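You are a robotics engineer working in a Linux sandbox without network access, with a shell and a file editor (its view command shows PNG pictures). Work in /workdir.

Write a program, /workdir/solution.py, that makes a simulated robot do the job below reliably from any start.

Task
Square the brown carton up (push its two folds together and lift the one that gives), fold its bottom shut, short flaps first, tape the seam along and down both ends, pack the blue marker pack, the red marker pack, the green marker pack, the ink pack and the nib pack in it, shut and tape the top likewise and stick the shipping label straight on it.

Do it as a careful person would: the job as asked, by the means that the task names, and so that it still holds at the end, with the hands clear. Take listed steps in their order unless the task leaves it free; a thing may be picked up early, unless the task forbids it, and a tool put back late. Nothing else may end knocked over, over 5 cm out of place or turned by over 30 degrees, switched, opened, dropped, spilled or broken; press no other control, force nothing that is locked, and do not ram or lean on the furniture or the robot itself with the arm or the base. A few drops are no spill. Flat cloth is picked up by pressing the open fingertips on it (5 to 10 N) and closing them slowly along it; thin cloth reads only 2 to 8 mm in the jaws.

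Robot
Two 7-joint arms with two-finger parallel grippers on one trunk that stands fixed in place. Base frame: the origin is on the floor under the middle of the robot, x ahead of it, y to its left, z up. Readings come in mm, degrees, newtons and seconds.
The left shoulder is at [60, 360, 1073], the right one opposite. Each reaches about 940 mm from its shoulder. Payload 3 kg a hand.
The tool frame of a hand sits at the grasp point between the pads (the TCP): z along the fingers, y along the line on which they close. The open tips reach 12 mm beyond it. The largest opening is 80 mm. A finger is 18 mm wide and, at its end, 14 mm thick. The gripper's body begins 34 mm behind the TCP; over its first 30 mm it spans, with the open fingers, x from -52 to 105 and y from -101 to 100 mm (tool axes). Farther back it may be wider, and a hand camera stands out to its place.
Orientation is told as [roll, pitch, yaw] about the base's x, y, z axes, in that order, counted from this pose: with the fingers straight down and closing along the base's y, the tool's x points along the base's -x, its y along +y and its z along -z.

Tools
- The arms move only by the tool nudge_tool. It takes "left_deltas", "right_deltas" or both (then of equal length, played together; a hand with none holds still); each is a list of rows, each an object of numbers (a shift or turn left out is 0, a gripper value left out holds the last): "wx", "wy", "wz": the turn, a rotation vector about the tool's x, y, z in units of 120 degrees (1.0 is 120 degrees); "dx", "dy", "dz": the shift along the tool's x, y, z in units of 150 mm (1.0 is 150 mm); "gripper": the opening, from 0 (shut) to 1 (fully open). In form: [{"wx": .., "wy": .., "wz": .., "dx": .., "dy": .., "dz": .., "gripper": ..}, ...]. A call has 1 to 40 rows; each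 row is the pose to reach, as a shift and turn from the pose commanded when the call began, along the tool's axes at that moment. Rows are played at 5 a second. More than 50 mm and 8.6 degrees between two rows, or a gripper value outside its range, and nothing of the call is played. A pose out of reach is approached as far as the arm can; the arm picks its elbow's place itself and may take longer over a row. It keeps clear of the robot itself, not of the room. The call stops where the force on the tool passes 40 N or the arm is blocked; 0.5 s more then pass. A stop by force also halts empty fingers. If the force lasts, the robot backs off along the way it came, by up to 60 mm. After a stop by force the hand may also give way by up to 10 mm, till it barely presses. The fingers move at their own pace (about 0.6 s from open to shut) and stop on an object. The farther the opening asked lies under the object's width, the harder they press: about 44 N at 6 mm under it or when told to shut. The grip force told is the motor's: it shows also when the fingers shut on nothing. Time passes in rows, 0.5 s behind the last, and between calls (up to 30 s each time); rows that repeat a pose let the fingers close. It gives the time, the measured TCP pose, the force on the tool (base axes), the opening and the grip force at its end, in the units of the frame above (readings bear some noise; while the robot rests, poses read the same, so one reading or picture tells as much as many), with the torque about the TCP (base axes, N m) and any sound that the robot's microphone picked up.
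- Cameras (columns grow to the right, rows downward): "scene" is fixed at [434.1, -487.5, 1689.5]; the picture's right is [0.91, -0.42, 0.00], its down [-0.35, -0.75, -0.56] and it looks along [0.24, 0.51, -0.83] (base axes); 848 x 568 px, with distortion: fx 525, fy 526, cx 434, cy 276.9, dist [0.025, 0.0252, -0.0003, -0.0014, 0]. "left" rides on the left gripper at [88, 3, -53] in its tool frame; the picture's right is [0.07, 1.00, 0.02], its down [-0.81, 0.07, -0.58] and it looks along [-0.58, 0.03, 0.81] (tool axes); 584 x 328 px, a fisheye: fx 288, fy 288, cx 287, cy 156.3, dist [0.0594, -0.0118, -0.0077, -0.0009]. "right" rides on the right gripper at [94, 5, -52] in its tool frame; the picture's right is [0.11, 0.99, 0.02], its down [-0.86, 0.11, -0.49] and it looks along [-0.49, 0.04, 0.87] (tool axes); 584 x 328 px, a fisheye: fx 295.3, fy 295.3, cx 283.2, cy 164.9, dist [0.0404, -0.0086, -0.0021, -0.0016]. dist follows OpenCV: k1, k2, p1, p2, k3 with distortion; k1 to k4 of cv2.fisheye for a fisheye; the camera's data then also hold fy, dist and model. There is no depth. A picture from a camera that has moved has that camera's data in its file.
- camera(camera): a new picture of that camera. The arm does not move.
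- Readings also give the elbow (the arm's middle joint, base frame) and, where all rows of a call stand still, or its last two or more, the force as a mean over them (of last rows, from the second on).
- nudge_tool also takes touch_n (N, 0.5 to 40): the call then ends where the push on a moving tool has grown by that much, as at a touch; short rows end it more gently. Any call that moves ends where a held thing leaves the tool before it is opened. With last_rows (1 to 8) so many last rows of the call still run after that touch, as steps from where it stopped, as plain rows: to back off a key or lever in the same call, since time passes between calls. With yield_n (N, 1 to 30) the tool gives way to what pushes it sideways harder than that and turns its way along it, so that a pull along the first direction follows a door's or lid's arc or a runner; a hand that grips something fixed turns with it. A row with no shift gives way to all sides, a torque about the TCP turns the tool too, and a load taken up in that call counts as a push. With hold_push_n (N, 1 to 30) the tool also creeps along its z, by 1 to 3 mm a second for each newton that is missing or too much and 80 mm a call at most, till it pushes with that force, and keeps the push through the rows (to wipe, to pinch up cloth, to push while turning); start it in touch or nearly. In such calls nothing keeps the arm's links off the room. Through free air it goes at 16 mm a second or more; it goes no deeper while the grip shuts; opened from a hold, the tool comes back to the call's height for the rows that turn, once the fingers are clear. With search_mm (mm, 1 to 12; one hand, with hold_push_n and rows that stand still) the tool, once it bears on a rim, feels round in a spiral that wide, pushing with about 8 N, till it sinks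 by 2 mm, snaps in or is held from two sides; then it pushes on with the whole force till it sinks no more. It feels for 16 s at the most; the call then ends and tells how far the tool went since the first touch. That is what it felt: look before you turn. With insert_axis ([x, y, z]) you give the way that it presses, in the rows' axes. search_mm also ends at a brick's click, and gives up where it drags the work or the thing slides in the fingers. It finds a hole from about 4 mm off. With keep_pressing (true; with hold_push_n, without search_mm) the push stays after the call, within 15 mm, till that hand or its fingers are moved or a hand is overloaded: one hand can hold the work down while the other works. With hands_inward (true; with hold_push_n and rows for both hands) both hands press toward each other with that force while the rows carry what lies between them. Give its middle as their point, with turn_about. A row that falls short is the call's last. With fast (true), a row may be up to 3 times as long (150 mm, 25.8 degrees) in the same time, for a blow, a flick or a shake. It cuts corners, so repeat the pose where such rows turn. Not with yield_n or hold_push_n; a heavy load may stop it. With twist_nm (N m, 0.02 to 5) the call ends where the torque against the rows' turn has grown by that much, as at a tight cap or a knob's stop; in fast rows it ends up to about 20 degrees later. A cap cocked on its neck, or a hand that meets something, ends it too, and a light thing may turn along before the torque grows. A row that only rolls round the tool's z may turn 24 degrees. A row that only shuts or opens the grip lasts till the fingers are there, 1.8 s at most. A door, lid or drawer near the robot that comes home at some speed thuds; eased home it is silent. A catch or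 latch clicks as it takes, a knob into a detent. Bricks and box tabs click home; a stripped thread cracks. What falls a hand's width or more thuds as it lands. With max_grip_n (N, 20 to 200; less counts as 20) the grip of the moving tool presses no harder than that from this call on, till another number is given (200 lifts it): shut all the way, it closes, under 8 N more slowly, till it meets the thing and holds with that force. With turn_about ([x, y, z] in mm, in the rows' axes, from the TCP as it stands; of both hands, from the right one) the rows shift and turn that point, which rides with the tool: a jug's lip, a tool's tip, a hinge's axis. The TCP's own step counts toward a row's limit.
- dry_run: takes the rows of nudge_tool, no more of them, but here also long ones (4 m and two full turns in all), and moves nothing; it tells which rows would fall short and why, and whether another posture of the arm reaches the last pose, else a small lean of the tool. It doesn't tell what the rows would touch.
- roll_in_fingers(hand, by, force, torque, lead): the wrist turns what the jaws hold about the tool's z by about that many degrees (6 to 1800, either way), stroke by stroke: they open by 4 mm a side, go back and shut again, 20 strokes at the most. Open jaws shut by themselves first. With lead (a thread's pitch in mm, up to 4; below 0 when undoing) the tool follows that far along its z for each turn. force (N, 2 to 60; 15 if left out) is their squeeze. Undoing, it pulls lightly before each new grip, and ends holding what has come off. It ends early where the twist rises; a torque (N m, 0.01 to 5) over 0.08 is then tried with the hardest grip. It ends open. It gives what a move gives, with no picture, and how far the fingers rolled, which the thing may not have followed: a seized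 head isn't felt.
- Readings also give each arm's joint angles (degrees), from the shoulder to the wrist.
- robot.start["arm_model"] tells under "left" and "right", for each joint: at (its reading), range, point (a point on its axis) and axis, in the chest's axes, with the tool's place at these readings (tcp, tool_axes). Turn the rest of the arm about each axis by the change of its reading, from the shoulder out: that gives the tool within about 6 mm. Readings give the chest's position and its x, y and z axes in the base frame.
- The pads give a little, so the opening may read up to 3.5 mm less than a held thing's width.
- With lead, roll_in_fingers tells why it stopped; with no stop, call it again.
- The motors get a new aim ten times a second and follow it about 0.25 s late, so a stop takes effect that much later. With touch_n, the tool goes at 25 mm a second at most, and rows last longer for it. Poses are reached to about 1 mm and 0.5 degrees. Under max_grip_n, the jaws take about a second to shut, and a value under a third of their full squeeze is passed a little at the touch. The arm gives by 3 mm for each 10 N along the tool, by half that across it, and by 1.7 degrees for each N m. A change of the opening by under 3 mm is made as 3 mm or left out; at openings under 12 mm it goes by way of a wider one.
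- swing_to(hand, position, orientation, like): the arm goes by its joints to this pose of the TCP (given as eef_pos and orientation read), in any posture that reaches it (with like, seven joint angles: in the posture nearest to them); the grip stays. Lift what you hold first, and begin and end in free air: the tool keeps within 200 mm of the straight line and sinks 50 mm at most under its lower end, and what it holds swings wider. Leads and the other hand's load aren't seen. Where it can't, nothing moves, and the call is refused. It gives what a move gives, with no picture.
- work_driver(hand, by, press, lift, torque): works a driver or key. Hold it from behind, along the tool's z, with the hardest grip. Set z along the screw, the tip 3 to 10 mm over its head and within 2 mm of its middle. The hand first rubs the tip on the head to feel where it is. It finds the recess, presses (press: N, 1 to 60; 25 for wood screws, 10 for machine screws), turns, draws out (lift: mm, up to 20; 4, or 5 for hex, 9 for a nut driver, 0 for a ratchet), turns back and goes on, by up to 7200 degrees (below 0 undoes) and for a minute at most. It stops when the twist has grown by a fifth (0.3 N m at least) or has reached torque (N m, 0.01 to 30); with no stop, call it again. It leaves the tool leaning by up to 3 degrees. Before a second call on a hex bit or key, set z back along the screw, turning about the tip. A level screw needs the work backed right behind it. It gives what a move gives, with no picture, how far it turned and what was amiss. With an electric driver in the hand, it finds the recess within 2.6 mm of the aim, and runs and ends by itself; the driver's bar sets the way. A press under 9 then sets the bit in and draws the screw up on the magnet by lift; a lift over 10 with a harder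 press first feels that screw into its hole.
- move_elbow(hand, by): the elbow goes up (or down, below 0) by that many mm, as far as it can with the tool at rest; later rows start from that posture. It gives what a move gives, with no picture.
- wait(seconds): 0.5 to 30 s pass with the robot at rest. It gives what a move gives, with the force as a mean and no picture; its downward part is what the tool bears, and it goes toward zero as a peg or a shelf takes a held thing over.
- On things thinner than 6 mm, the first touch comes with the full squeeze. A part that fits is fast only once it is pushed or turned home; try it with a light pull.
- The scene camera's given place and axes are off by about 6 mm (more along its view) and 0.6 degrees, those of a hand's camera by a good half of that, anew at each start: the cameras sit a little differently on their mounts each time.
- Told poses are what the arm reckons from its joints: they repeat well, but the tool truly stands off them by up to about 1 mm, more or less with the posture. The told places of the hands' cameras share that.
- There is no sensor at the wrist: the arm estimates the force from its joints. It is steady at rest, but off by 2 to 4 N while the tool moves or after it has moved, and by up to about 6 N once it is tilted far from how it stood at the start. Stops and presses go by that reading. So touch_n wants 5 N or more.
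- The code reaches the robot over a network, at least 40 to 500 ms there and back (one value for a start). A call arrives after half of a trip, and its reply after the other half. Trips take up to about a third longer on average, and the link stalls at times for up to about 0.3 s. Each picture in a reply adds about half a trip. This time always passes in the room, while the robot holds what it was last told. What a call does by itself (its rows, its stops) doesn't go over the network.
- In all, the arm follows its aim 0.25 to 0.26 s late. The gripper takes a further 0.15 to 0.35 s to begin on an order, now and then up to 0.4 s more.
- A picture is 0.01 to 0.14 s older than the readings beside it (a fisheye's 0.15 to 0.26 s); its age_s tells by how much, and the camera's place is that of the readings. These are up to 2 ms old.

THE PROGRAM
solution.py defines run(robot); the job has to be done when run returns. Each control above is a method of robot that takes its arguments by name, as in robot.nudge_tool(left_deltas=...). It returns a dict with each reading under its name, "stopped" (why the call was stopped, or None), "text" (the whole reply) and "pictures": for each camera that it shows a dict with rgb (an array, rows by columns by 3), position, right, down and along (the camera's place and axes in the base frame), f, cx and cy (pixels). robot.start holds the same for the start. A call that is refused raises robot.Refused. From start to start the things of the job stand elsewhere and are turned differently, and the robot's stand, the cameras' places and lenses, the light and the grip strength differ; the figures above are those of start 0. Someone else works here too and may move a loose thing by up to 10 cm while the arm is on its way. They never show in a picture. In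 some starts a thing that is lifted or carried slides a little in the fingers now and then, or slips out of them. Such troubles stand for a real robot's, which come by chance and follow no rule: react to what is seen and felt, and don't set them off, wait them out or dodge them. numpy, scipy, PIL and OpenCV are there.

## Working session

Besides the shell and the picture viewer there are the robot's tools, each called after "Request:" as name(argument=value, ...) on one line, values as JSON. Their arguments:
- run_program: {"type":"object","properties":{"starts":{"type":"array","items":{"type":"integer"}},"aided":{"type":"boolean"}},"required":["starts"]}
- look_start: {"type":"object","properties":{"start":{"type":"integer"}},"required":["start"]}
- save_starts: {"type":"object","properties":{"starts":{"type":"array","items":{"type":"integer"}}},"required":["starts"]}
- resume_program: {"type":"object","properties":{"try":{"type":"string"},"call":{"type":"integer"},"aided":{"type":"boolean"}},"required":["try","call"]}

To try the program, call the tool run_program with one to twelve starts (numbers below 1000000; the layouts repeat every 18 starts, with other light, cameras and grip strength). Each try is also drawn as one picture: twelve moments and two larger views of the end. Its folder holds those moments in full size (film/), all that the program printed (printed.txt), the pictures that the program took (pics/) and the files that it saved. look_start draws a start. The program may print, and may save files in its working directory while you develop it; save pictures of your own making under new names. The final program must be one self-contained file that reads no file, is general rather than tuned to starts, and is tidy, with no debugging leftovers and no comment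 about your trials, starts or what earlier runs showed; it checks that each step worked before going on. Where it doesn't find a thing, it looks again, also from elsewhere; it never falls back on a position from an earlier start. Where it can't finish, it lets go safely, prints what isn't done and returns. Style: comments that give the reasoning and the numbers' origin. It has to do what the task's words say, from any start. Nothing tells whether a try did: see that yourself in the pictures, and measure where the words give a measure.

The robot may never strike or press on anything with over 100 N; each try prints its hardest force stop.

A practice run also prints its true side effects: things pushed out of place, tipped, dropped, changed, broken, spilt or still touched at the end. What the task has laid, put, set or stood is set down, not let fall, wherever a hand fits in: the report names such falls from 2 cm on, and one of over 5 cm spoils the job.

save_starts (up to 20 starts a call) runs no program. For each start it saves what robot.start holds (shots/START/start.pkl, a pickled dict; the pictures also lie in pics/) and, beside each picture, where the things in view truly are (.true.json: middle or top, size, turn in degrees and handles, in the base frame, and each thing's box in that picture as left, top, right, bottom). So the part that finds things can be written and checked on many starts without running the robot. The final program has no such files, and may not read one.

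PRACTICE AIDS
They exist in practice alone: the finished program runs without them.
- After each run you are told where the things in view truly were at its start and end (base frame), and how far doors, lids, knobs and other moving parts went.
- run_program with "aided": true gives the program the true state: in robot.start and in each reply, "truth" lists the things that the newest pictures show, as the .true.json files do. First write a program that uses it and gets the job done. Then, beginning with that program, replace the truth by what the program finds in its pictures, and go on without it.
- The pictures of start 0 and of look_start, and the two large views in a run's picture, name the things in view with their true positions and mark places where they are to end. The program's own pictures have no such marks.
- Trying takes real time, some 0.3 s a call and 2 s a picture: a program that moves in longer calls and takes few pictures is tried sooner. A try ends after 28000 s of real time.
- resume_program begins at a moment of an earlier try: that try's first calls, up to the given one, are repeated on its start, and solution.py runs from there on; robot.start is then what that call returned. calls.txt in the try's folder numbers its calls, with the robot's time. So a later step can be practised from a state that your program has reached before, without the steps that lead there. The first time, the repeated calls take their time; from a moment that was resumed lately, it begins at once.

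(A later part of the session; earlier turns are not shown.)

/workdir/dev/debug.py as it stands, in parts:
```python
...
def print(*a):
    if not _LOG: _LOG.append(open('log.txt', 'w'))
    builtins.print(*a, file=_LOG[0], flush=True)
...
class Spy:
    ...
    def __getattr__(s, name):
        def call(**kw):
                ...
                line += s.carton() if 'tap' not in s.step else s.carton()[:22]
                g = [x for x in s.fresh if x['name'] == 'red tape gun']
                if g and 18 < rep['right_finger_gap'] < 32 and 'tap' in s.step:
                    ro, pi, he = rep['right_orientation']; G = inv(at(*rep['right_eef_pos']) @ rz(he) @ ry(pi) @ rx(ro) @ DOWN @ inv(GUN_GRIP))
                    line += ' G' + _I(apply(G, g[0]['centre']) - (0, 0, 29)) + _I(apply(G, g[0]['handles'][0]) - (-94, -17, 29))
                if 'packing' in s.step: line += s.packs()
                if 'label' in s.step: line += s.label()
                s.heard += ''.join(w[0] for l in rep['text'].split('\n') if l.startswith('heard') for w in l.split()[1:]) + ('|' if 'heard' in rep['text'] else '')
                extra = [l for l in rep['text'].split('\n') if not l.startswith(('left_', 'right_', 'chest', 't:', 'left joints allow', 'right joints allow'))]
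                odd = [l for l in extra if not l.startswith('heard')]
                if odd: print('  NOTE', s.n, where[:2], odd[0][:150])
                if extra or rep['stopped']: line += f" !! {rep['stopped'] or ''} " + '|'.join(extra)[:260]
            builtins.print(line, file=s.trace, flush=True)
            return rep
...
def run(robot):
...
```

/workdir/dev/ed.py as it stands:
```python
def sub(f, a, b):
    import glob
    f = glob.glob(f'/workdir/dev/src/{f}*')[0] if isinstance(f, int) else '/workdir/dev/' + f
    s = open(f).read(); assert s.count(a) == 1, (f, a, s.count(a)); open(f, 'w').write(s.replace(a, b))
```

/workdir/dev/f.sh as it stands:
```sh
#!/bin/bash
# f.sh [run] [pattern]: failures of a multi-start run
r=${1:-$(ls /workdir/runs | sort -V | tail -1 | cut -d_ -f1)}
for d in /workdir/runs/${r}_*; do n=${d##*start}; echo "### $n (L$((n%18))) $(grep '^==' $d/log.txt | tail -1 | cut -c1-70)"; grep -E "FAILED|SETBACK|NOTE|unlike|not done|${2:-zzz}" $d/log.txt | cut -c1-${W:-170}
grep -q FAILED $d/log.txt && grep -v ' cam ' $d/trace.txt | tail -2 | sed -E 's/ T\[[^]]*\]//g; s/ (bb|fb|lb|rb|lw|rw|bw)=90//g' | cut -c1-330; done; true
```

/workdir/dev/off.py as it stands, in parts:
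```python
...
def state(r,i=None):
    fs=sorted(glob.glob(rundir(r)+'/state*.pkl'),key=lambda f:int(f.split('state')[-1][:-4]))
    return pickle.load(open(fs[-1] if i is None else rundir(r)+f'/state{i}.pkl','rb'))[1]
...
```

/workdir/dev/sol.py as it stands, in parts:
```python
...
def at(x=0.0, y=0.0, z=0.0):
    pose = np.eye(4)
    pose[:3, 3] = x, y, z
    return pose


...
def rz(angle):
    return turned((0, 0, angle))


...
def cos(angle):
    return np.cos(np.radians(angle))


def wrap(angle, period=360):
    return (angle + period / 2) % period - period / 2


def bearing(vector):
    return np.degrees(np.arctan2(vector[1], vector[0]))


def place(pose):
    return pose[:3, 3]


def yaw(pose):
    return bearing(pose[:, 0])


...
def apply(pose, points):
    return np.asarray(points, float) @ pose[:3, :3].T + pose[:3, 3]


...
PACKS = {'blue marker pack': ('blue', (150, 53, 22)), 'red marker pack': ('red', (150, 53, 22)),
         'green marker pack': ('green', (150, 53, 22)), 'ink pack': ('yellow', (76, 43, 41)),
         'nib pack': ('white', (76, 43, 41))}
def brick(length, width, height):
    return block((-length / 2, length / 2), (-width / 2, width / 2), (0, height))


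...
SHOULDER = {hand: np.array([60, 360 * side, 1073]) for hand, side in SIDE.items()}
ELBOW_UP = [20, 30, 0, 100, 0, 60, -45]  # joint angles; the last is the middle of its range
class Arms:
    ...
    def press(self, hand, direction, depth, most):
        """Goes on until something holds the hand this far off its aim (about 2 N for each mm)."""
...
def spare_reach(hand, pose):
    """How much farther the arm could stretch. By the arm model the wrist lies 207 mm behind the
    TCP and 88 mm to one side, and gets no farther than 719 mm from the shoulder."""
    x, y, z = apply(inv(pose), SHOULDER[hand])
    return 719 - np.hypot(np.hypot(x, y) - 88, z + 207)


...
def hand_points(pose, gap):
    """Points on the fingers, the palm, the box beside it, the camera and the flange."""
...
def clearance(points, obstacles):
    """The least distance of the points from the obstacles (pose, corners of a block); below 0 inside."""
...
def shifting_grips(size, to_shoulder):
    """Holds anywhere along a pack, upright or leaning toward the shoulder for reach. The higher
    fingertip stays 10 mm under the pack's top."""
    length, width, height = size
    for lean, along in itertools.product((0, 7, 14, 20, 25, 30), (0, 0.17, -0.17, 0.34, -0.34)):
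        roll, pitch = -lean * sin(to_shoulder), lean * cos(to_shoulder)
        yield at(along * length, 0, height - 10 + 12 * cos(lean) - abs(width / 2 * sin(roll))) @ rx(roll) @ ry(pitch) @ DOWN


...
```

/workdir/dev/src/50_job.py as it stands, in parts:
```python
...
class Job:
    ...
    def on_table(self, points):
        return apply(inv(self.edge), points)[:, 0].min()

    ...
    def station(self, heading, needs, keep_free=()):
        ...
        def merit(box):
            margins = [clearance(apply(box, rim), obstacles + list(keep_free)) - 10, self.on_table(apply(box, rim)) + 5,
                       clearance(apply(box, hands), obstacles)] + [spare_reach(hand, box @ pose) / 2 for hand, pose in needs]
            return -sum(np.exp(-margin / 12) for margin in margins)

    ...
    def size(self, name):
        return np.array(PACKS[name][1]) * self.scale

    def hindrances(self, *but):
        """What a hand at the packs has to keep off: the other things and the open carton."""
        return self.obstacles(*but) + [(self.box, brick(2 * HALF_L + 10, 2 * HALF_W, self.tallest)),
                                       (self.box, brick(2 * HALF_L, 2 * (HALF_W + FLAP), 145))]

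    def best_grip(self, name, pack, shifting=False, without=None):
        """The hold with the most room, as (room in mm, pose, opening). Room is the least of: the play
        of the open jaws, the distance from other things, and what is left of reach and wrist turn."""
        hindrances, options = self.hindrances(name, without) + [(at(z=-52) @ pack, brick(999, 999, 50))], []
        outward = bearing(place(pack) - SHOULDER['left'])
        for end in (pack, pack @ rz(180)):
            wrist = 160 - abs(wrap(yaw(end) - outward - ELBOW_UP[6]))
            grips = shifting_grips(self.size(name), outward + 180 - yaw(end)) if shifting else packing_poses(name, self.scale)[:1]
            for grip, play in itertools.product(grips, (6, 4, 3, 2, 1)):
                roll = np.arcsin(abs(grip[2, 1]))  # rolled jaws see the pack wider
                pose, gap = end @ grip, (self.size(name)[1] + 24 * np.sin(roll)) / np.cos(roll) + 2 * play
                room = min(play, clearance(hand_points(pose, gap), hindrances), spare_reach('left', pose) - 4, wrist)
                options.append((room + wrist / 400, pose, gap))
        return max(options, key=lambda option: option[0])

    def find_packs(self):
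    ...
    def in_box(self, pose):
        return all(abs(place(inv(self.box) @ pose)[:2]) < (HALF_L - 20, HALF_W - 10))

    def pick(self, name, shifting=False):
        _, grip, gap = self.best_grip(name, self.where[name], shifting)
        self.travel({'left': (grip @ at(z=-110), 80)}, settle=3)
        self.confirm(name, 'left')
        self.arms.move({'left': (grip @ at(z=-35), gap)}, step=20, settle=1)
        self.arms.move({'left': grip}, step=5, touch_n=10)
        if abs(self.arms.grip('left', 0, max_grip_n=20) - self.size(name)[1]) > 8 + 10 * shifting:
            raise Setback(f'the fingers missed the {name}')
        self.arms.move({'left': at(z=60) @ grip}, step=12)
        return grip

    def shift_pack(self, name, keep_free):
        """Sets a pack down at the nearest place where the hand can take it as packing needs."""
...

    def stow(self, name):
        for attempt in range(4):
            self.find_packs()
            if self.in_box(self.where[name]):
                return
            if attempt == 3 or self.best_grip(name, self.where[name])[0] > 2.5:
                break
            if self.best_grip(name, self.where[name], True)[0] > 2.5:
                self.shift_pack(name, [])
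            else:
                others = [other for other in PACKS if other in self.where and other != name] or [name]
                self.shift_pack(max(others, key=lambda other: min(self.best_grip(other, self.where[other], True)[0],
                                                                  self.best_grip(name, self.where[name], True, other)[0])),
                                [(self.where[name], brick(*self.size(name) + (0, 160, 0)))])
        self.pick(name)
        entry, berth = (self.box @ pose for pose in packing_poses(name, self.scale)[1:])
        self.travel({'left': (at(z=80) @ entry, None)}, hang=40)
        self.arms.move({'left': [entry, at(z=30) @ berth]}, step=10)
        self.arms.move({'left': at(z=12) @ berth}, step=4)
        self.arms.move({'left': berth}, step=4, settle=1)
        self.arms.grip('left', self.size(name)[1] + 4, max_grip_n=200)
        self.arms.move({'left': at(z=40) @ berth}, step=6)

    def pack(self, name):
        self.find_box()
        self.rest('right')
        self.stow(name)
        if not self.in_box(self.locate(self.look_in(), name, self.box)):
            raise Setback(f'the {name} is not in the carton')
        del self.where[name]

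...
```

```bash
cd /workdir/dev && python3 - <<'EOF'
from off import *
J=state('77.103',9)['job']; j=Job.__new__(Job); j.__dict__.update(J)
for n in list(PACKS)[:3]: del j.where[n]
n='ink pack'; pack=j.where[n]
for wo in (None,'nib pack'):
    r,p,g=j.best_grip(n,pack,True,wo); print(r,spare_reach('left',p),g,p[:3,2]*100)
outward = bearing(place(pack) - SHOULDER['left'])
for end in (pack,pack@rz(180)):
    print('wrist',160 - abs(wrap(yaw(end) - outward - ELBOW_UP[6])))
    for k,grip in enumerate(shifting_grips(j.size(n), outward + 180 - yaw(end))):
        if k<15: continue
        P=end@grip; pts=hand_points(P,55)
        print(k, round(spare_reach('left',P)), round(clearance(pts,j.hindrances(n))), round(pts[:,2].min()-j.table), end=' | ')
    print()
EOF
```

```text
-9.21562649902845 0.7781898830818363 62.24217833010749 [ 41.9   1.7 -90.8]
2.1888326913604166 8.784812252990832 57.21393207313707 [ 49.4   2.5 -86.9]
wrist 64.46692345583335
15 -24 0 9 | 16 -31 8 9 | 17 -16 -3 9 | 18 -39 17 9 | 19 -9 -3 9 | 20 -14 -1 4 | 21 -21 7 4 | 22 -6 -9 4 | 23 -29 15 4 | 24 1 -9 4 | 25 -6 -3 0 | 26 -13 5 0 | 27 2 -11 0 | 28 -20 13 0 | 29 9 -15 0 | 
wrist 75.53307654416662
15 -24 0 9 | 16 -16 -3 9 | 17 -31 8 9 | 18 -9 -3 9 | 19 -39 17 9 | 20 -14 -1 4 | 21 -6 -9 4 | 22 -21 7 4 | 23 1 -9 4 | 24 -29 15 4 | 25 -6 -3 0 | 26 2 -11 0 | 27 -13 5 0 | 28 9 -15 0 | 29 -20 13 0 | 
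```

```bash
cd /workdir/dev && python3 - <<'EOF'
from ed import sub
sub(40, "fingertip stays 10 mm under", "fingertip stays 8 mm under")
sub(40, "(0, 7, 14, 20, 25, 30), (0, 0.17", "(0, 7, 14, 20, 25, 30, 40), (0, 0.17")
sub(40, "height - 10 + 12 * cos(lean)", "height - 8 + 12 * cos(lean)")
sub(50, '''    def stow(self, name):
        for attempt in range(4):
            self.find_packs()
            if self.in_box(self.where[name]):
                return
            if attempt == 3 or self.best_grip(name, self.where[name])[0] > 2.5:
                break
            if self.best_grip(name, self.where[name], True)[0] > 2.5:
                self.shift_pack(name, [])
            else:
                others = [other for other in PACKS if other in self.where and other != name] or [name]
                self.shift_pack(max(others, key=lambda other: min(self.best_grip(other, self.where[other], True)[0],
                                                                  self.best_grip(name, self.where[name], True, other)[0])),
                                [(self.where[name], brick(*self.size(name) + (0, 160, 0)))])
''', '''    def free_pack(self, name):
        """Shifts a pack that cannot be taken as it lies, or else the neighbour that keeps the hand from it."""
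        def room(pack, without=None):
            return self.best_grip(pack, True, without)[0]

        gains = {other: min(room(other), room(name, other), 3.5) - 1 for other in PACKS if other in self.where and other != name}
        if gains and max(gains.values()) > room(name):
            self.shift_pack(max(gains, key=gains.get), [(self.where[name], brick(*self.size(name) + (0, 160, 0)))])
        else:
            self.shift_pack(name, [])

    def stow(self, name):
        for attempt in range(4):
            self.find_packs()
            if self.in_box(self.where[name]):
                return
            if attempt == 3 or self.best_grip(name)[0] > 2.5:
                break
            self.free_pack(name)
''')
sub(50, "def best_grip(self, name, pack, shifting=False, without=None):", "def best_grip(self, name, shifting=False, without=None):")
sub(50, "        hindrances, options = self.hindrances(name, without) + [(at(z=-52) @ pack, brick(999, 999, 50))], []\n", "        pack, options = self.where[name], []\n        hindrances = self.hindrances(name, without) + [(at(z=-52) @ pack, brick(999, 999, 50))]  # the last is the table\n")
sub(50, "self.best_grip(name, self.where[name], shifting)", "self.best_grip(name, shifting)")
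sub(50, "self.on_table(apply(box, rim)) + 5,", "self.on_table(apply(box, rim * (0.88, 1, 1))) + 5,")
EOF
python3 build.py && python3 smoke.py; (python3 plan.py 3 13 9 > /tmp/a.txt 2>&1 & python3 plan.py 20 24 10 14 > /tmp/b.txt 2>&1; wait); cat /tmp/a.txt /tmp/b.txt | tr -d "'" | cut -c1-330
```

```text
== end call=566 t=0 real=13
3 edge 565,3 box [680.  70.] shifts i slid 1 REACH {r:roll1098<tape: 5} NEAR {l:square_up913: -1, r:grip_gun1062: 3, r:grip_gun1063: 3, r:slide_gun1070: 3, r:let_go774<slide_gun: 3}
13 edge 539,1 box [670.  30.] shifts ni slid 1 REACH {l:pick1273: 10, l:pick1274: 10} NEAR {l:square_up913: 0, r:grip_gun1062: 3, r:grip_gun1063: 3, r:slide_gun1070: 3, r:let_go774<slide_gun: 3, l:pick1273: 4}
9 edge 587,-6 box [700. -40.] shifts in slid 1 REACH {r:stand964: 7, r:stand966: 10, r:roll1098<tape: 8, r:travel762<tape_seam: 12, l:pick1273: 10, l:pick1274: 10, l:pick1276: 12} NEAR {l:square_up913: 1}
20 missing tape gun
24 edge 501,1 box [640. -30.] shifts in slid 0 REACH {l:pick1273: 11, l:pick1274: 11} NEAR {l:square_up913: 0}
10 edge 565,-3 box [680.  20.] shifts gin slid 1 REACH {l:pick1273: 11, l:pick1274: 11} NEAR {l:square_up913: -1}
14 edge 446,9 box [610.  10.] shifts in slid 0 REACH {} NEAR {}
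```

Request:
run_program(starts=[108,109,111,113,115,121], aided=true)

```text
start 108: the program ran to its end; ended at 244 s after 137 calls; force stops 0; side effects: none; picture: runs/079_start108/film.png
truly, at the start (base frame, mm): brown carton middle [667.0, 127.0, 743.0], turned -62.0 degrees; marker pack middle [638.0, 406.0, 752.0], turned -70.0 degrees; brown carton inside top [628.0, 106.0, 820.0], turned -62.0 degrees; marker pack middle [549.0, 363.0, 752.0], turned -93.0 degrees; marker pack middle [722.0, 403.0, 752.0], turned -70.0 degrees; ink pack middle [799.0, 436.0, 761.0], turned -86.0 degrees; nib pack middle [852.0, 363.0, 761.0], turned -100.0 degrees; shipping label middle [788.0, -369.0, 817.0], turned -114.0 degrees; brown carton back bottom flap middle [660.0, -47.0, 752.0], turned to 0.0 degrees (shut 90.0, open 0.0); brown carton right bottom flap middle [680.0, -76.0, 746.0], turned to -0.0 degrees (shut 90.0, open 0.0); brown carton back wall middle [738.0, -5.0, 752.0], turned to 178.0 degrees (shut 90.0, open 0.0); brown carton front bottom flap middle [589.0, 85.0, 743.0], turned to 0.0 degrees (shut 90.0, open 0.0); brown carton right wall middle [755.0, -36.0, 746.0], turned to 2.0 degrees (shut 90.0, open 0.0); brown carton left bottom flap middle [576.0, 118.0, 750.0], turned to 0.0 degrees (shut 90.0, open 0.0); red tape gun middle [733.0, -207.0, 770.0], turned -11.0 degrees; brown carton left wall middle [651.0, 158.0, 750.0], turned to 2.0 degrees (shut 90.0, open 0.0)
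truly, at the end (base frame, mm): brown carton middle [692.0, 54.0, 743.0], turned -55.0 degrees; marker pack middle [638.0, 406.0, 752.0], turned -70.0 degrees; brown carton inside top [655.0, 28.0, 820.0], turned -55.0 degrees; marker pack middle [549.0, 363.0, 752.0], turned -93.0 degrees; marker pack middle [722.0, 403.0, 752.0], turned -70.0 degrees; ink pack middle [799.0, 436.0, 761.0], turned -86.0 degrees; nib pack middle [852.0, 363.0, 761.0], turned -100.0 degrees; shipping label middle [788.0, -369.0, 817.0], turned -114.0 degrees; brown carton left wall middle [635.0, 136.0, 819.0], turned to 80.7 degrees (shut 90.0, open 0.0); brown carton left bottom flap middle [565.0, 87.0, 819.0], turned to 0.0 degrees (shut 90.0, open 0.0); brown carton left top flap middle [705.0, 184.0, 819.0], turned to 0.0 degrees (shut 90.0, open 0.0)
truly, parts that move: brown carton back bottom flap turns from 90 (shut) to 0 (open) degrees: 0 at the start, 0 to 0 on the way, 0 at the end; brown carton right bottom flap turns from 90 (shut) to 0 (open) degrees: -0 at the start, -0 to -0 on the way, 0 at the end; brown carton back wall turns from 90 (shut) to 0 (open) degrees: 178 at the start, 45 to 178 on the way, 99.3 at the end; brown carton front bottom flap turns from 90 (shut) to 0 (open) degrees: 0 at the start, 0 to 0 on the way, 0 at the end; brown carton right wall turns from 90 (shut) to 0 (open) degrees: 2 at the start, 2 to 135 on the way, 80.7 at the end; brown carton left bottom flap turns from 90 (shut) to 0 (open) degrees: 0 at the start, 0 to 0 on the way, 0 at the end; brown carton left wall turns from 90 (shut) to 0 (open) degrees: 2 at the start, 2 to 135 on the way, 80.7 at the end; brown carton left top flap turns from 90 (shut) to 0 (open) degrees: 0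 at the start, 0 to 0 on the way, 0 at the end

start 109: the program ran to its end; ended at 703 s after 316 calls; force stops 0; side effects: none; picture: runs/079_start109/film.png
truly, at the start (base frame, mm): brown carton middle [686.0, 24.0, 740.0], turned -105.0 degrees; marker pack middle [773.0, 241.0, 749.0], turned -73.0 degrees; brown carton inside top [643.0, 36.0, 816.0], turned -105.0 degrees; marker pack middle [596.0, 239.0, 749.0], turned -88.0 degrees; marker pack middle [694.0, 231.0, 749.0], turned -78.0 degrees; ink pack middle [849.0, 294.0, 757.0], turned -80.0 degrees; nib pack middle [858.0, 188.0, 757.0], turned -76.0 degrees; shipping label middle [806.0, -481.0, 813.0], turned -89.0 degrees; brown carton right bottom flap middle [555.0, -132.0, 742.0], turned to -0.0 degrees (shut 90.0, open 0.0); brown carton back bottom flap middle [560.0, -97.0, 749.0], turned to 0.0 degrees (shut 90.0, open 0.0); brown carton back wall middle [646.0, -121.0, 749.0], turned to 178.0 degrees (shut 90.0, open 0.0); brown carton back top flap middle [732.0, -144.0, 749.0], turned to 0.0 degrees (shut 90.0, open 0.0); brown carton front bottom flap middle [600.0, 47.0, 740.0], turned to 0.0 degrees (shut 90.0, open 0.0); brown carton left bottom flap middle [613.0, 80.0, 746.0], turned to 0.0 degrees (shut 90.0, open 0.0); red tape gun middle [746.0, -336.0, 767.0], turned 27.0 degrees; brown carton left wall middle [695.0, 58.0, 746.0], turned to 2.0 degrees (shut 90.0, open 0.0)
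truly, at the end (base frame, mm): brown carton middle [510.0, -99.0, 864.0], turned -18.0 degrees; marker pack middle [773.0, 241.0, 749.0], turned -73.0 degrees; brown carton inside top [534.0, -26.0, 909.0], turned -18.0 degrees; marker pack middle [596.0, 239.0, 749.0], turned -88.0 degrees; marker pack middle [694.0, 231.0, 749.0], turned -78.0 degrees; ink pack middle [849.0, 294.0, 757.0], turned -80.0 degrees; nib pack middle [858.0, 188.0, 757.0], turned -76.0 degrees; shipping label middle [806.0, -481.0, 813.0], turned -89.0 degrees; brown carton front bottom flap middle [522.0, -63.0, 915.0], turned to 90.1 degrees (shut 90.0, open 0.0); brown carton right bottom flap middle [604.0, -48.0, 911.0], turned to 89.9 degrees (shut 90.0, open 0.0); brown carton back wall middle [557.0, 47.0, 864.0], turned to 90.1 degrees (shut 90.0, open 0.0); brown carton left bottom flap middle [463.0, -4.0, 911.0], turned to 89.9 degrees (shut 90.0, open 0.0); brown carton front top flap middle [511.0, -98.0, 776.0], turned to 1.4 degrees (shut 90.0, open 0.0); brown carton back bottom flap middle [545.0, 11.0, 915.0], turned to 90.2 degrees (shut 90.0, open 0.0); brown carton right wall middle [640.0, -60.0, 864.0], turned to 89.9 degrees (shut 90.0, open 0.0); brown carton left wall middle [427.0, 8.0, 864.0], turned to 89.9 degrees (shut 90.0, open 0.0)
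truly, parts that move: brown carton right bottom flap turns from 90 (shut) to 0 (open) degrees: -0 at the start, -0 to 108.5 on the way, 89.9 at the end; brown carton back bottom flap turns from 90 (shut) to 0 (open) degrees: 0 at the start, -2.2 to 90.3 on the way, 90.2 at the end; brown carton back wall turns from 90 (shut) to 0 (open) degrees: 178 at the start, 45 to 178 on the way, 90.1 at the end; brown carton back top flap turns from 90 (shut) to 0 (open) degrees: 0 at the start, 0 to 1.6 on the way, 0.7 at the end; brown carton front bottom flap turns from 90 (shut) to 0 (open) degrees: 0 at the start, -0.2 to 90.2 on the way, 90.1 at the end; brown carton left bottom flap turns from 90 (shut) to 0 (open) degrees: 0 at the start, 0 to 109.1 on the way, 89.9 at the end; brown carton left wall turns from 90 (shut) to 0 (open) degrees: 2 at the start, 2 to 135 on the way, 89.9 at the end; brown carton right wall turns from 90 (shut) to 0 (open) degrees: 2 at the start, 2 to 89.9 on the way, 89.9 at the end

start 111: the program ran to its end; ended at 915 s after 482 calls; force stops 0; side effects: marker pack was let fall 3 cm into its place; picture: runs/079_start111/film.png
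truly, at the start (base frame, mm): brown carton middle [716.0, 184.0, 734.0], turned -79.0 degrees; marker pack middle [692.0, 416.0, 743.0], turned 86.0 degrees; brown carton inside top [672.0, 175.0, 811.0], turned -79.0 degrees; marker pack middle [795.0, 394.0, 743.0], turned 87.0 degrees; marker pack middle [594.0, 438.0, 743.0], turned -84.0 degrees; ink pack middle [865.0, 401.0, 751.0], turned 88.0 degrees; nib pack middle [723.0, 552.0, 751.0], turned 121.0 degrees; shipping label middle [790.0, -374.0, 807.0], turned -77.0 degrees; brown carton back bottom flap middle [659.0, 19.0, 743.0], turned to 0.0 degrees (shut 90.0, open 0.0); brown carton back wall middle [746.0, 37.0, 743.0], turned to 178.0 degrees (shut 90.0, open 0.0); brown carton back top flap middle [833.0, 55.0, 743.0], turned to 0.0 degrees (shut 90.0, open 0.0); brown carton front bottom flap middle [629.0, 166.0, 734.0], turned to 0.0 degrees (shut 90.0, open 0.0); red tape gun middle [787.0, -216.0, 761.0], turned 36.0 degrees; brown carton left bottom flap middle [626.0, 201.0, 740.0], turned to 0.0 degrees (shut 90.0, open 0.0); brown carton left wall middle [709.0, 218.0, 740.0], turned to 2.0 degrees (shut 90.0, open 0.0); brown carton front top flap middle [803.0, 201.0, 734.0], turned to 0.0 degrees (shut 90.0, open 0.0)
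truly, at the end (base frame, mm): brown carton middle [576.0, 41.0, 784.0], turned 95.0 degrees; marker pack middle [618.0, 56.0, 750.0], turned -98.0 degrees; marker pack middle [685.0, 54.0, 771.0], turned -97.0 degrees; ink pack middle [623.0, 101.0, 780.0], turned -95.0 degrees; nib pack middle [741.0, 390.0, 751.0], turned 107.0 degrees; shipping label middle [790.0, -374.0, 807.0], turned -77.0 degrees; brown carton right top flap middle [643.0, 158.0, 869.0], turned to 0.3 degrees (shut 90.0, open 0.0); brown carton right wall middle [643.0, 159.0, 784.0], turned to 89.9 degrees (shut 90.0, open 0.0); brown carton front top flap middle [546.0, 38.0, 859.0], turned to -52.0 degrees (shut 90.0, open 0.0); brown carton left top flap middle [663.0, -64.0, 869.0], turned to -0.0 degrees (shut 90.0, open 0.0)
truly, parts that move: brown carton back bottom flap turns from 90 (shut) to 0 (open) degrees: 0 at the start, -2.3 to 90.3 on the way, 90.1 at the end; brown carton back wall turns from 90 (shut) to 0 (open) degrees: 178 at the start, 45 to 178 on the way, 90.1 at the end; brown carton back top flap turns from 90 (shut) to 0 (open) degrees: 0 at the start, -102.4 to 1.3 on the way, -52.5 at the end; brown carton front bottom flap turns from 90 (shut) to 0 (open) degrees: 0 at the start, -1.5 to 90.3 on the way, 90.1 at the end; brown carton left bottom flap turns from 90 (shut) to 0 (open) degrees: 0 at the start, 0 to 105.7 on the way, 89.8 at the end; brown carton left wall turns from 90 (shut) to 0 (open) degrees: 2 at the start, 2 to 135 on the way, 89.9 at the end; brown carton front top flap turns from 90 (shut) to 0 (open) degrees: 0 at the start, -101.2 to 1.2 on the way, -52 at the end; brown carton left top flap turns from 90 (shut) to 0 (open) degrees: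 0 at the start, -5.7 to 0.1 on the way, -0 at the end

start 113: the program ran to its end; ended at 605 s after 294 calls; force stops 0; side effects: order carton on the floor; picture: runs/079_start113/film.png
truly, at the start (base frame, mm): brown carton middle [690.0, 107.0, 749.0], turned -98.0 degrees; marker pack middle [828.0, 332.0, 757.0], turned -93.0 degrees; brown carton inside top [646.0, 113.0, 825.0], turned -98.0 degrees; marker pack middle [619.0, 335.0, 757.0], turned -88.0 degrees; marker pack middle [746.0, 371.0, 757.0], turned -100.0 degrees; ink pack middle [923.0, 249.0, 766.0], turned -83.0 degrees; nib pack middle [921.0, 398.0, 766.0], turned -67.0 degrees; shipping label middle [694.0, -437.0, 822.0], turned -65.0 degrees; brown carton back wall middle [668.0, -42.0, 758.0], turned to 178.0 degrees (shut 90.0, open 0.0); brown carton right bottom flap middle [579.0, -64.0, 751.0], turned to -0.0 degrees (shut 90.0, open 0.0); red tape gun middle [748.0, -257.0, 776.0], turned -29.0 degrees; brown carton back bottom flap middle [580.0, -29.0, 758.0], turned to 0.0 degrees (shut 90.0, open 0.0); brown carton back top flap middle [756.0, -54.0, 758.0], turned to 0.0 degrees (shut 90.0, open 0.0); label feeder middle [718.0, -426.0, 784.0], turned -65.0 degrees; brown carton front bottom flap middle [602.0, 119.0, 749.0], turned to 0.0 degrees (shut 90.0, open 0.0); brown carton front top flap middle [778.0, 94.0, 749.0], turned to 0.0 degrees (shut 90.0, open 0.0)
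truly, at the end (base frame, mm): brown carton middle [376.0, -86.0, 121.0], turned 59.0 degrees; marker pack middle [828.0, 332.0, 757.0], turned -93.0 degrees; brown carton inside top [377.0, 3.0, 121.0], turned 59.0 degrees; marker pack middle [619.0, 335.0, 757.0], turned -88.0 degrees; marker pack middle [746.0, 371.0, 757.0], turned -100.0 degrees; ink pack middle [923.0, 249.0, 766.0], turned -83.0 degrees; nib pack middle [921.0, 398.0, 766.0], turned -67.0 degrees; shipping label middle [694.0, -437.0, 822.0], turned -65.0 degrees; label feeder middle [718.0, -426.0, 784.0], turned -65.0 degrees
truly, parts that move: brown carton back wall turns from 90 (shut) to 0 (open) degrees: 178 at the start, 45 to 178 on the way, 90.3 at the end; brown carton right bottom flap turns from 90 (shut) to 0 (open) degrees: -0 at the start, -0 to 107.1 on the way, 90 at the end; brown carton back bottom flap turns from 90 (shut) to 0 (open) degrees: 0 at the start, -2.3 to 90.3 on the way, 90.3 at the end; brown carton back top flap turns from 90 (shut) to 0 (open) degrees: 0 at the start, 0 to 1.5 on the way, 1.2 at the end; brown carton front bottom flap turns from 90 (shut) to 0 (open) degrees: 0 at the start, -1 to 90.3 on the way, 90.3 at the end; brown carton front top flap turns from 90 (shut) to 0 (open) degrees: 0 at the start, 0 to 1.2 on the way, 1 at the end; brown carton left bottom flap turns from 90 (shut) to 0 (open) degrees: 0 at the start, 0 to 107.6 on the way, 90 at the end; brown carton left wall turns from 90 (shut) to 0 (open) degrees: 2 at the start, 2 to 135 on the way, 89.7 at the end

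start 115: the program ran to its end; ended at 688 s after 297 calls; force stops 0; side effects: none; picture: runs/079_start115/film.png
truly, at the start (base frame, mm): brown carton middle [632.0, 143.0, 746.0], turned -90.0 degrees; marker pack middle [700.0, 346.0, 754.0], turned -96.0 degrees; brown carton inside top [588.0, 143.0, 823.0], turned -90.0 degrees; marker pack middle [783.0, 331.0, 754.0], turned 99.0 degrees; marker pack middle [598.0, 386.0, 754.0], turned 112.0 degrees; ink pack middle [895.0, 289.0, 763.0], turned -88.0 degrees; nib pack middle [840.0, 429.0, 763.0], turned -94.0 degrees; shipping label middle [726.0, -420.0, 819.0], turned -119.0 degrees; brown carton back bottom flap middle [544.0, -7.0, 755.0], turned to 0.0 degrees (shut 90.0, open 0.0); brown carton left bottom flap middle [547.0, 178.0, 752.0], turned to 0.0 degrees (shut 90.0, open 0.0); brown carton back wall middle [633.0, -7.0, 755.0], turned to 178.0 degrees (shut 90.0, open 0.0); brown carton front bottom flap middle [544.0, 143.0, 746.0], turned to 0.0 degrees (shut 90.0, open 0.0); brown carton left wall middle [632.0, 178.0, 752.0], turned to 2.0 degrees (shut 90.0, open 0.0)
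truly, at the end (base frame, mm): brown carton middle [274.0, 31.0, 91.0], turned -170.0 degrees; marker pack middle [700.0, 346.0, 754.0], turned -96.0 degrees; brown carton inside top [249.0, 103.0, 46.0], turned -170.0 degrees; marker pack middle [783.0, 331.0, 754.0], turned 99.0 degrees; marker pack middle [598.0, 386.0, 754.0], turned 112.0 degrees; ink pack middle [895.0, 289.0, 763.0], turned -88.0 degrees; nib pack middle [840.0, 429.0, 763.0], turned -94.0 degrees; shipping label middle [726.0, -420.0, 819.0], turned -119.0 degrees; label feeder middle [748.0, -433.0, 782.0], turned -119.0 degrees
truly, parts that move: brown carton back bottom flap turns from 90 (shut) to 0 (open) degrees: 0 at the start, -2.1 to 90.3 on the way, 90.3 at the end; brown carton left bottom flap turns from 90 (shut) to 0 (open) degrees: 0 at the start, 0 to 107.7 on the way, 90 at the end; brown carton back wall turns from 90 (shut) to 0 (open) degrees: 178 at the start, 45 to 178 on the way, 90.1 at the end; brown carton front bottom flap turns from 90 (shut) to 0 (open) degrees: 0 at the start, -1.1 to 90.3 on the way, 90.3 at the end; brown carton left wall turns from 90 (shut) to 0 (open) degrees: 2 at the start, 2 to 135 on the way, 89.9 at the end; brown carton back top flap turns from 90 (shut) to 0 (open) degrees: 0 at the start, 0 to 1.6 on the way, 0.8 at the end; brown carton left top flap turns from 90 (shut) to 0 (open) degrees: 0 at the start, 0 to 0 on the way, 0 at the end; brown carton front top flap turns from 90 (shut) to 0 (open) degrees: 0 at the start, 0 to 1.2 on the way, 1.2 at the end

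start 121: the program ran to its end; ended at 716 s after 350 calls; force stops 0; side effects: none; picture: runs/079_start121/film.png
truly, at the start (base frame, mm): brown carton middle [665.0, 104.0, 733.0], turned -71.0 degrees; marker pack middle [777.0, 362.0, 742.0], turned 91.0 degrees; brown carton inside top [623.0, 90.0, 810.0], turned -71.0 degrees; marker pack middle [700.0, 340.0, 742.0], turned -83.0 degrees; marker pack middle [622.0, 376.0, 742.0], turned 94.0 degrees; ink pack middle [941.0, 374.0, 750.0], turned -127.0 degrees; nib pack middle [845.0, 386.0, 750.0], turned -80.0 degrees; shipping label middle [762.0, -413.0, 807.0], turned -93.0 degrees; red tape gun middle [732.0, -240.0, 761.0], turned 41.0 degrees; brown carton back bottom flap middle [629.0, -66.0, 742.0], turned to 0.0 degrees (shut 90.0, open 0.0); brown carton back wall middle [713.0, -38.0, 742.0], turned to 178.0 degrees (shut 90.0, open 0.0); brown carton back top flap middle [797.0, -9.0, 742.0], turned to 0.0 degrees (shut 90.0, open 0.0); brown carton front bottom flap middle [581.0, 76.0, 733.0], turned to 0.0 degrees (shut 90.0, open 0.0); brown carton left bottom flap middle [573.0, 110.0, 740.0], turned to 0.0 degrees (shut 90.0, open 0.0); brown carton left wall middle [653.0, 138.0, 740.0], turned to 2.0 degrees (shut 90.0, open 0.0); label feeder middle [788.0, -414.0, 769.0], turned -93.0 degrees
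truly, at the end (base frame, mm): brown carton middle [564.0, 46.0, 784.0], turned 87.0 degrees; marker pack middle [777.0, 362.0, 742.0], turned 91.0 degrees; brown carton inside top [641.0, 42.0, 739.0], turned 87.0 degrees; marker pack middle [700.0, 341.0, 742.0], turned -83.0 degrees; marker pack middle [622.0, 376.0, 742.0], turned 94.0 degrees; ink pack middle [941.0, 374.0, 750.0], turned -127.0 degrees; nib pack middle [845.0, 386.0, 750.0], turned -80.0 degrees; shipping label middle [762.0, -413.0, 807.0], turned -93.0 degrees; brown carton right top flap middle [647.0, 154.0, 869.0], turned to -0.4 degrees (shut 90.0, open 0.0); brown carton front top flap middle [534.0, 48.0, 858.0], turned to -51.8 degrees (shut 90.0, open 0.0); brown carton right wall middle [648.0, 153.0, 784.0], turned to 89.9 degrees (shut 90.0, open 0.0); brown carton left top flap middle [635.0, -70.0, 869.0], turned to -0.4 degrees (shut 90.0, open 0.0)
truly, parts that move: brown carton back bottom flap turns from 90 (shut) to 0 (open) degrees: 0 at the start, -2.3 to 90.3 on the way, 90.1 at the end; brown carton back wall turns from 90 (shut) to 0 (open) degrees: 178 at the start, 45 to 178 on the way, 90.1 at the end; brown carton back top flap turns from 90 (shut) to 0 (open) degrees: 0 at the start, -104.1 to 1.6 on the way, -53.3 at the end; brown carton front bottom flap turns from 90 (shut) to 0 (open) degrees: 0 at the start, -1 to 90.3 on the way, 90.1 at the end; brown carton left bottom flap turns from 90 (shut) to 0 (open) degrees: 0 at the start, 0 to 109.8 on the way, 89.8 at the end; brown carton left wall turns from 90 (shut) to 0 (open) degrees: 2 at the start, 2 to 135 on the way, 89.9 at the end; brown carton left top flap turns from 90 (shut) to 0 (open) degrees: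 0 at the start, -5.8 to 0 on the way, -0.4 at the end; brown carton front top flap turns from 90 (shut) to 0 (open) degrees: 0 at the start, -101.3 to 1.2 on the way, -51.8 at the end
```

```bash
cd /workdir; W=200 dev/f.sh 079 | grep -v "not done" | awk '!seen[$0]++' | cut -c1-210
```

```text
### 108 (L0) == end call=134 t=244 real=189 lab[-163,-398,75,-59,0,74,75] c=[692,54
  NOTE 93 ['travel:761', 'stand:960'] right hand out of reach, approached as far as the arm can: row 24 (row 24: joint 5 at its end (1 is at the shoulder); short by 4.0 mm and 8.0 degrees)
SETBACK 2 93 the arm stopped (out of reach)
  NOTE 109 ['travel:761', 'stand:960'] right hand out of reach, approached as far as the arm can: row 24 (row 24: joint 5 at its end (1 is at the shoulder); short by 4.0 mm and 8.0 degrees)
SETBACK 2 109 the arm stopped (out of reach)
  NOTE 125 ['travel:761', 'stand:960'] right hand out of reach, approached as far as the arm can: row 24 (row 24: joint 5 at its end (1 is at the shoulder); short by 4.0 mm and 8.0 degrees)
SETBACK 2 125 the arm stopped (out of reach)
### 109 (L1) == end call=316 t=703 real=640 lab[319,-363,75,17,0,74,76] c=[510,-99,
SETBACK 6 214 the tape has a gap
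SETBACK 6 257 the carton gave way to the tape gun
SETBACK 6 307 the carton gave way to the tape gun
### 111 (L3) == end call=482 t=915 real=765 lab[432,98,74,-82,0,74,75] c=[576,41,78
SETBACK 14 418 the fingers missed the nib pack
  NOTE 449 ['travel:758', 'stow:1320'] stopped (left hand): the held thing left the tool; the commanded pose is now the measured one
SETBACK 14 449 the arm stopped (stopped (left hand): the held thing left the tool; the commanded pose is now the measured one)
SETBACK 14 473 the nib pack has been moved
### 113 (L5) == end call=294 t=605 real=542 lab[249,-432,74,41,0,73,75] c=[376,-86,
SETBACK 6 186 the carton gave way to the tape gun
SETBACK 6 237 the carton gave way to the tape gun
SETBACK 6 285 the carton gave way to the tape gun
### 115 (L7) == end call=297 t=688 real=643 lab[250,-433,74,-14,0,74,75] c=[274,31,
SETBACK 6 194 the carton gave way to the tape gun
SETBACK 6 240 the carton gave way to the tape gun
SETBACK 6 288 the carton gave way to the tape gun
### 121 (L13) == end call=350 t=716 real=619 lab[448,141,75,90,0,74,75] c=[564,46,78
  NOTE 287 ['pick:1273', 'stow:1318'] the left forearm leant on something, up to 46 N
SETBACK 10 287 the arm stopped (stopped in row 7 (left hand): the arm was blocked (forearm on something outside); the commanded pose is now the measured one)
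  NOTE 288 ['let_go:774', 'back_off:738'] the left forearm leant on something, up to 11 N
  NOTE 289 ['let_go:775', 'back_off:738'] the left forearm leant on something, up to 5 N
  NOTE 290 ['travel:752', 'rest:765'] hardest press of base, trunk or arm so far: 45 N
  NOTE 291 ['travel:758', 'rest:765'] hardest press of base, trunk or arm so far: 45 N
  NOTE 292 ['travel:762', 'rest:765'] hardest press of base, trunk or arm so far: 45 N
  NOTE 293 ['let_go:774', 'back_off:738'] hardest press of base, trunk or arm so far: 45 N
  NOTE 294 ['let_go:775', 'back_off:738'] hardest press of base, trunk or arm so far: 45 N
  NOTE 295 ['travel:758', 'rest:765'] hardest press of base, trunk or arm so far: 45 N
  NOTE 296 ['travel:762', 'rest:765'] hardest press of base, trunk or arm so far: 45 N
  NOTE 297 ['travel:758', 'look:781'] hardest press of base, trunk or arm so far: 45 N
  NOTE 298 ['travel:758', 'look:781'] hardest press of base, trunk or arm so far: 45 N
  NOTE 299 ['travel:762', 'look:781'] hardest press of base, trunk or arm so far: 45 N
  NOTE 302 ['travel:758', 'rest:765'] hardest press of base, trunk or arm so far: 45 N
  NOTE 303 ['travel:762', 'rest:765'] hardest press of base, trunk or arm so far: 45 N
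  NOTE 304 ['travel:758', 'look:781'] hardest press of base, trunk or arm so far: 45 N
  NOTE 305 ['travel:762', 'look:781'] hardest press of base, trunk or arm so far: 45 N
  NOTE 307 ['travel:758', 'look:781'] hardest press of base, trunk or arm so far: 45 N
  NOTE 308 ['travel:762', 'look:781'] hardest press of base, trunk or arm so far: 45 N
  NOTE 310 ['travel:758', 'pick:1270'] hardest press of base, trunk or arm so far: 45 N
  NOTE 311 ['travel:762', 'pick:1270'] hardest press of base, trunk or arm so far: 45 N
  NOTE 313 ['pick:1272', 'stow:1318'] hardest press of base, trunk or arm so far: 45 N
  NOTE 314 ['pick:1273', 'stow:1318'] the left forearm leant on something, up to 46 N
SETBACK 10 314 the arm stopped (stopped in row 6 (left hand): the arm was blocked (forearm on something outside); the commanded pose is now the measured one)
  NOTE 315 ['let_go:774', 'back_off:738'] hardest press of base, trunk or arm so far: 45 N
  NOTE 316 ['let_go:775', 'back_off:738'] hardest press of base, trunk or arm so far: 45 N
  NOTE 317 ['travel:752', 'rest:765'] hardest press of base, trunk or arm so far: 45 N
  NOTE 318 ['travel:758', 'rest:765'] hardest press of base, trunk or arm so far: 45 N
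  NOTE 319 ['travel:762', 'rest:765'] hardest press of base, trunk or arm so far: 45 N
  NOTE 320 ['let_go:774', 'back_off:738'] hardest press of base, trunk or arm so far: 45 N
  NOTE 321 ['let_go:775', 'back_off:738'] hardest press of base, trunk or arm so far: 45 N
  NOTE 322 ['travel:758', 'rest:765'] hardest press of base, trunk or arm so far: 45 N
  NOTE 323 ['travel:762', 'rest:765'] hardest press of base, trunk or arm so far: 45 N
  NOTE 324 ['travel:758', 'look:781'] hardest press of base, trunk or arm so far: 45 N
  NOTE 325 ['travel:758', 'look:781'] hardest press of base, trunk or arm so far: 45 N
  NOTE 326 ['travel:762', 'look:781'] hardest press of base, trunk or arm so far: 45 N
  NOTE 329 ['travel:758', 'rest:765'] hardest press of base, trunk or arm so far: 45 N
  NOTE 330 ['travel:762', 'rest:765'] hardest press of base, trunk or arm so far: 45 N
  NOTE 331 ['travel:758', 'look:781'] hardest press of base, trunk or arm so far: 45 N
  NOTE 332 ['travel:762', 'look:781'] hardest press of base, trunk or arm so far: 45 N
  NOTE 334 ['travel:758', 'look:781'] hardest press of base, trunk or arm so far: 45 N
  NOTE 335 ['travel:762', 'look:781'] hardest press of base, trunk or arm so far: 45 N
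  NOTE 337 ['travel:758', 'pick:1270'] hardest press of base, trunk or arm so far: 45 N
  NOTE 338 ['travel:762', 'pick:1270'] hardest press of base, trunk or arm so far: 45 N
  NOTE 340 ['pick:1272', 'stow:1318'] hardest press of base, trunk or arm so far: 45 N
  NOTE 341 ['pick:1273', 'stow:1318'] the left forearm leant on something, up to 46 N
SETBACK 10 341 the arm stopped (stopped in row 6 (left hand): the arm was blocked (forearm on something outside); the commanded pose is now the measured one)
  NOTE 342 ['let_go:774', 'back_off:738'] the left forearm leant on something, up to 10 N
  NOTE 343 ['let_go:775', 'back_off:738'] hardest press of base, trunk or arm so far: 46 N
  NOTE 344 ['travel:752', 'rest:765'] hardest press of base, trunk or arm so far: 46 N
  NOTE 345 ['travel:758', 'rest:765'] hardest press of base, trunk or arm so far: 46 N
  NOTE 346 ['travel:762', 'rest:765'] hardest press of base, trunk or arm so far: 46 N
  NOTE 347 ['let_go:774', 'back_off:738'] hardest press of base, trunk or arm so far: 46 N
  NOTE 348 ['let_go:775', 'back_off:738'] hardest press of base, trunk or arm so far: 46 N
  NOTE 349 ['travel:758', 'rest:765'] hardest press of base, trunk or arm so far: 46 N
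  NOTE 350 ['travel:762', 'rest:765'] hardest press of base, trunk or arm so far: 46 N
```

```bash
cd /workdir && sed -i "s/'left joints allow', 'right joints allow'))/'left joints allow', 'right joints allow', 'hardest press'))/" dev/debug.py && cat > dev/f.sh <<'EOF'
#!/bin/bash
# f.sh [run] [pattern]: failures of a multi-start run
r=${1:-$(ls /workdir/runs | sort -V | tail -1 | cut -d_ -f1)}
for d in /workdir/runs/${r}_*; do n=${d##*start}; echo "### $n (L$((n%18))) $(grep '^==' $d/log.txt | tail -1 | cut -c1-62)"; grep -E "FAILED|SETBACK|NOTE|not done|${2:-zzz}" $d/log.txt | grep -v "hardest press" | sed -E 's/; the commanded pose is now the measured one//; s/, approached as far as the arm can//; s/^(not done: [^,]*),.*/\1/' | head -${N:-7} | cut -c1-${W:-170}
done; true
EOF
cat > dev/t.sh <<'EOF'
#!/bin/bash
# t.sh run.start first last [keep: q T c]: trace lines
r=${1%%.*}; s=${1##*.}; d=$(ls -d /workdir/runs/$(printf %03d $r)_start$s); k=${4:-x}
awk -v a=$2 -v b=$3 '$1>=a && $1<=b' $d/trace.txt | grep -v ' cam ' | sed -E "s/ (bb|fb|lb|rb|lw|rw|bw)=90//g; s/<[a-z_<>]*:[0-9]+//; s/hardest press.*N//; s/ G\[.*\]\[[^]]*\]//" | { [[ $k == *q* ]] && cat || sed -E 's/ q\[[^]]*\]//g'; } | { [[ $k == *T* ]] && cat || sed -E 's/ T\[[^]]*\]//g'; } | { [[ $k == *c* ]] && cat || sed -E 's/ c=[^!]*//'; } | cut -c1-${W:-220}
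EOF
chmod +x dev/t.sh; dev/t.sh 79.113 158 187 Tc; grep -E "heard|box:" runs/079_start113/log.txt | head -5 | cut -c1-150;  grep -E "heard" runs/079_start1{09,11,15,21}/log.txt | cut -c1-150
```

```text
159 grip_gun:1061 R[701,-250,81] e[-0.2,0.6,0.7] F[2,-2,0] g56.0 T[0.0,0.2,0.1] c=[650,-54,873],-15,9
160 grip_gun:1062 R[701,-250,31] e[-0.0,-0.5,-0.3] F[2,0,0] g56.0 T[-0.1,0.2,-0.0] c=[650,-54,873],-15,9
161 grip_gun:1063 R[701,-250,31] e[-0.2,-0.4,-0.3] F[2,0,0] g22.0 T[-0.1,0.2,-0.1] c=[650,-54,873],-15,9
162 take_gun:1089 R[601,-193,272] e[-0.5,-0.2,0.4] F[-1,-2,-4] g22.0 T[-0.0,0.3,-0.2] c=[650,-54,873],-15,9
163 carry_gun:1094 R[825,-200,304] e[-0.3,0.5,-0.6] F[-3,-4,-5] g22.0 T[-0.1,0.1,-0.2] c=[650,-54,873],-15,9
164 roll:1098 R[870,-36,304] e[-0.3,0.4,0.6] F[0,-5,-5] g22.0 T[-0.1,0.2,0.1] c=[650,-54,873],-15,9
165 travel:758 L[595,45,326] swing e[0.5,-0.6,-0.0] F[1,0,-1] t2.9 c=[650,-54,873],-15,9
166 travel:762 L[595,45,272] e[0.1,0.2,0.2] F[0,-2,1] g79.7 T[0.0,0.0,0.1] c=[650,-54,873],-15,9
167 tape:1125 L[595,45,239] e[-0.1,-0.4,0.7] F[-1,0,3] g79.9 T[-0.2,-0.1,0.0] rF[0,-4,-6] c=[650,-54,873],-15,9
168 tape:1126 L[593,41,190] e[-0.0,-0.6,4.6] F[0,-1,11] g28.7 T[-0.1,0.1,-0.1] c=[649,-54,873],-15,9
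169 tape:1129 L[593,41,189] e[0.2,-0.7,4.7] F[0,-1,10] g28.6 T[-0.1,0.1,0.0] c=[649,-54,873],-15,9
170 tape:1129 L[593,41,187] e[0.2,-0.7,5.9] F[0,0,13] g28.6 T[-0.1,0.1,0.0] c=[649,-54,873],-15,9
171 roll:1098 lF[0,0,13] R[865,-35,305] e[-0.5,-0.1,0.2] F[0,-2,-5] g22.0 T[-0.1,0.2,0.1] c=[649,-54,873],-15,9
172 roll:1098 lF[0,0,12] R[856,-32,305] e[1.0,-1.0,0.5] F[2,-5,-4] g22.0 T[-0.4,-0.2,0.0] c=[649,-54,873],-15,9
173 roll:1098 lF[-1,0,13] R[851,-31,305] e[1.4,-0.8,0.7] F[4,-5,-4] g22.2 T[-0.3,-0.5,0.1] c=[649,-54,873],-15,9
174 roll:1098 lF[-1,0,12] R[848,-31,305] e[1.0,-1.2,0.6] F[5,-4,-5] g22.6 T[-0.1,-0.4,0.2] c=[649,-54,873],-15,9
175 roll:1098 lF[-1,0,12] R[845,-30,305] e[1.6,-1.1,1.0] F[4,-6,-4] g22.8 T[-0.2,-0.4,0.1] c=[649,-54,873],-15,9
176 roll:1098 lF[0,-1,12] R[841,-29,305] e[1.1,-1.1,0.7] F[4,-5,-6] g23.3 T[-0.1,-0.5,0.1] c=[649,-54,873],-15,9
177 roll:1098 lF[-1,0,12] R[839,-28,305] e[1.3,-0.9,1.1] F[5,-5,-6] g23.6 T[-0.1,-0.5,0.1] c=[649,-54,873],-15,9
178 roll:1098 lF[-1,0,12] R[835,-27,305] e[1.5,-0.9,1.1] F[5,-6,-5] g23.9 T[-0.2,-0.5,0.2] c=[649,-54,873],-15,9
179 roll:1098 lF[-1,0,12] R[833,-26,305] e[1.0,-1.1,0.8] F[5,-5,-5] g24.2 T[-0.2,-0.5,0.1] c=[649,-54,873],-15,9
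180 travel:752 L[593,41,326] e[-0.2,0.1,0.3] F[1,-2,1] g29.5 T[0.1,0.2,-0.0] c=[599,-41,873],-16,9
181 travel:758 L[450,400,332] swing e[0.3,0.4,-0.3] F[0,0,0] t2.8 c=[599,-41,873],-16,9
182 travel:762 L[450,400,332] e[0.7,0.2,-0.4] F[0,0,0] g80.0 T[0.1,-0.1,0.0] c=[599,-41,873],-16,9
183 carry_gun:1094 R[601,-193,272] e[0.1,-0.8,-0.0] F[0,-2,-3] g22.0 T[-0.2,0.3,-0.3] c=[599,-41,873],-16,9
184 put_gun:1159 R[701,-250,31] e[1.0,0.7,4.7] F[-2,1,5] g22.0 T[-0.2,0.2,0.0] c=[599,-41,873],-16,9
185 put_gun:1160 R[701,-250,31] e[1.2,0.3,5.0] F[0,0,-1] g56.0 T[-0.2,0.1,-0.0] c=[599,-41,873],-16,9
186 put_gun:1161 R[701,-250,131] e[-0.2,0.2,-0.1] F[1,0,0] g56.0 T[-0.1,0.3,0.0] c=[599,-41,873],-16,9
187 let_go:774 L[450,400,332] e[0.0,0.1,-0.4] F[0,0,1] g80.0 T[-0.0,0.0,0.0] c=[599,-41,873],-16,9
  box: [653,-8,-90] moved [0,3,0] [-1,1] m0.93 err [-0.0,1.0,-0.5,-0.1] lb=55 lw=89 rb=55 rw=89 
  box: [661,0,-91] moved [-8,8,-1] [41,34] m0.94 err [-0.6,1.7,-0.5,-0.6] bb=32 fb=42 lb=87 lw=89 rb=86 rw=89 
  box: [671,20,-15] moved [1,0,0] [42,34] m0.95 err [0.4,-0.2,-0.5,-0.2] bb=33 fb=42 lb=87 lw=89 rb=86 
  box: [621,33,-17] moved [-52,0,-1] [53,54] m0.95 err [-0.3,0.2,-0.5,-0.6] bb=52 fb=52 lb=87 lw rb=87 
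  box: [573,47,-16] moved [-50,-1,1] [53,54] m0.94 err [0.8,-0.0,-0.5,-1.0] bb=52 fb=52 lb=87 lw rb=87 
runs/079_start109/log.txt:  heard r|rrrr|rrrrrrr|r|r|r|s|
runs/079_start111/log.txt:  heard r|rr|r|rrrr|rrrrrrr|r|rr|s|
runs/079_start111/log.txt:  heard t|
runs/079_start115/log.txt:  heard r|rrrr|rrrrrrr|r|s|
runs/079_start115/log.txt:  heard t|
runs/079_start121/log.txt:  heard r|rr|r|rrrr|rrrrrrr|r|rr|s|
```

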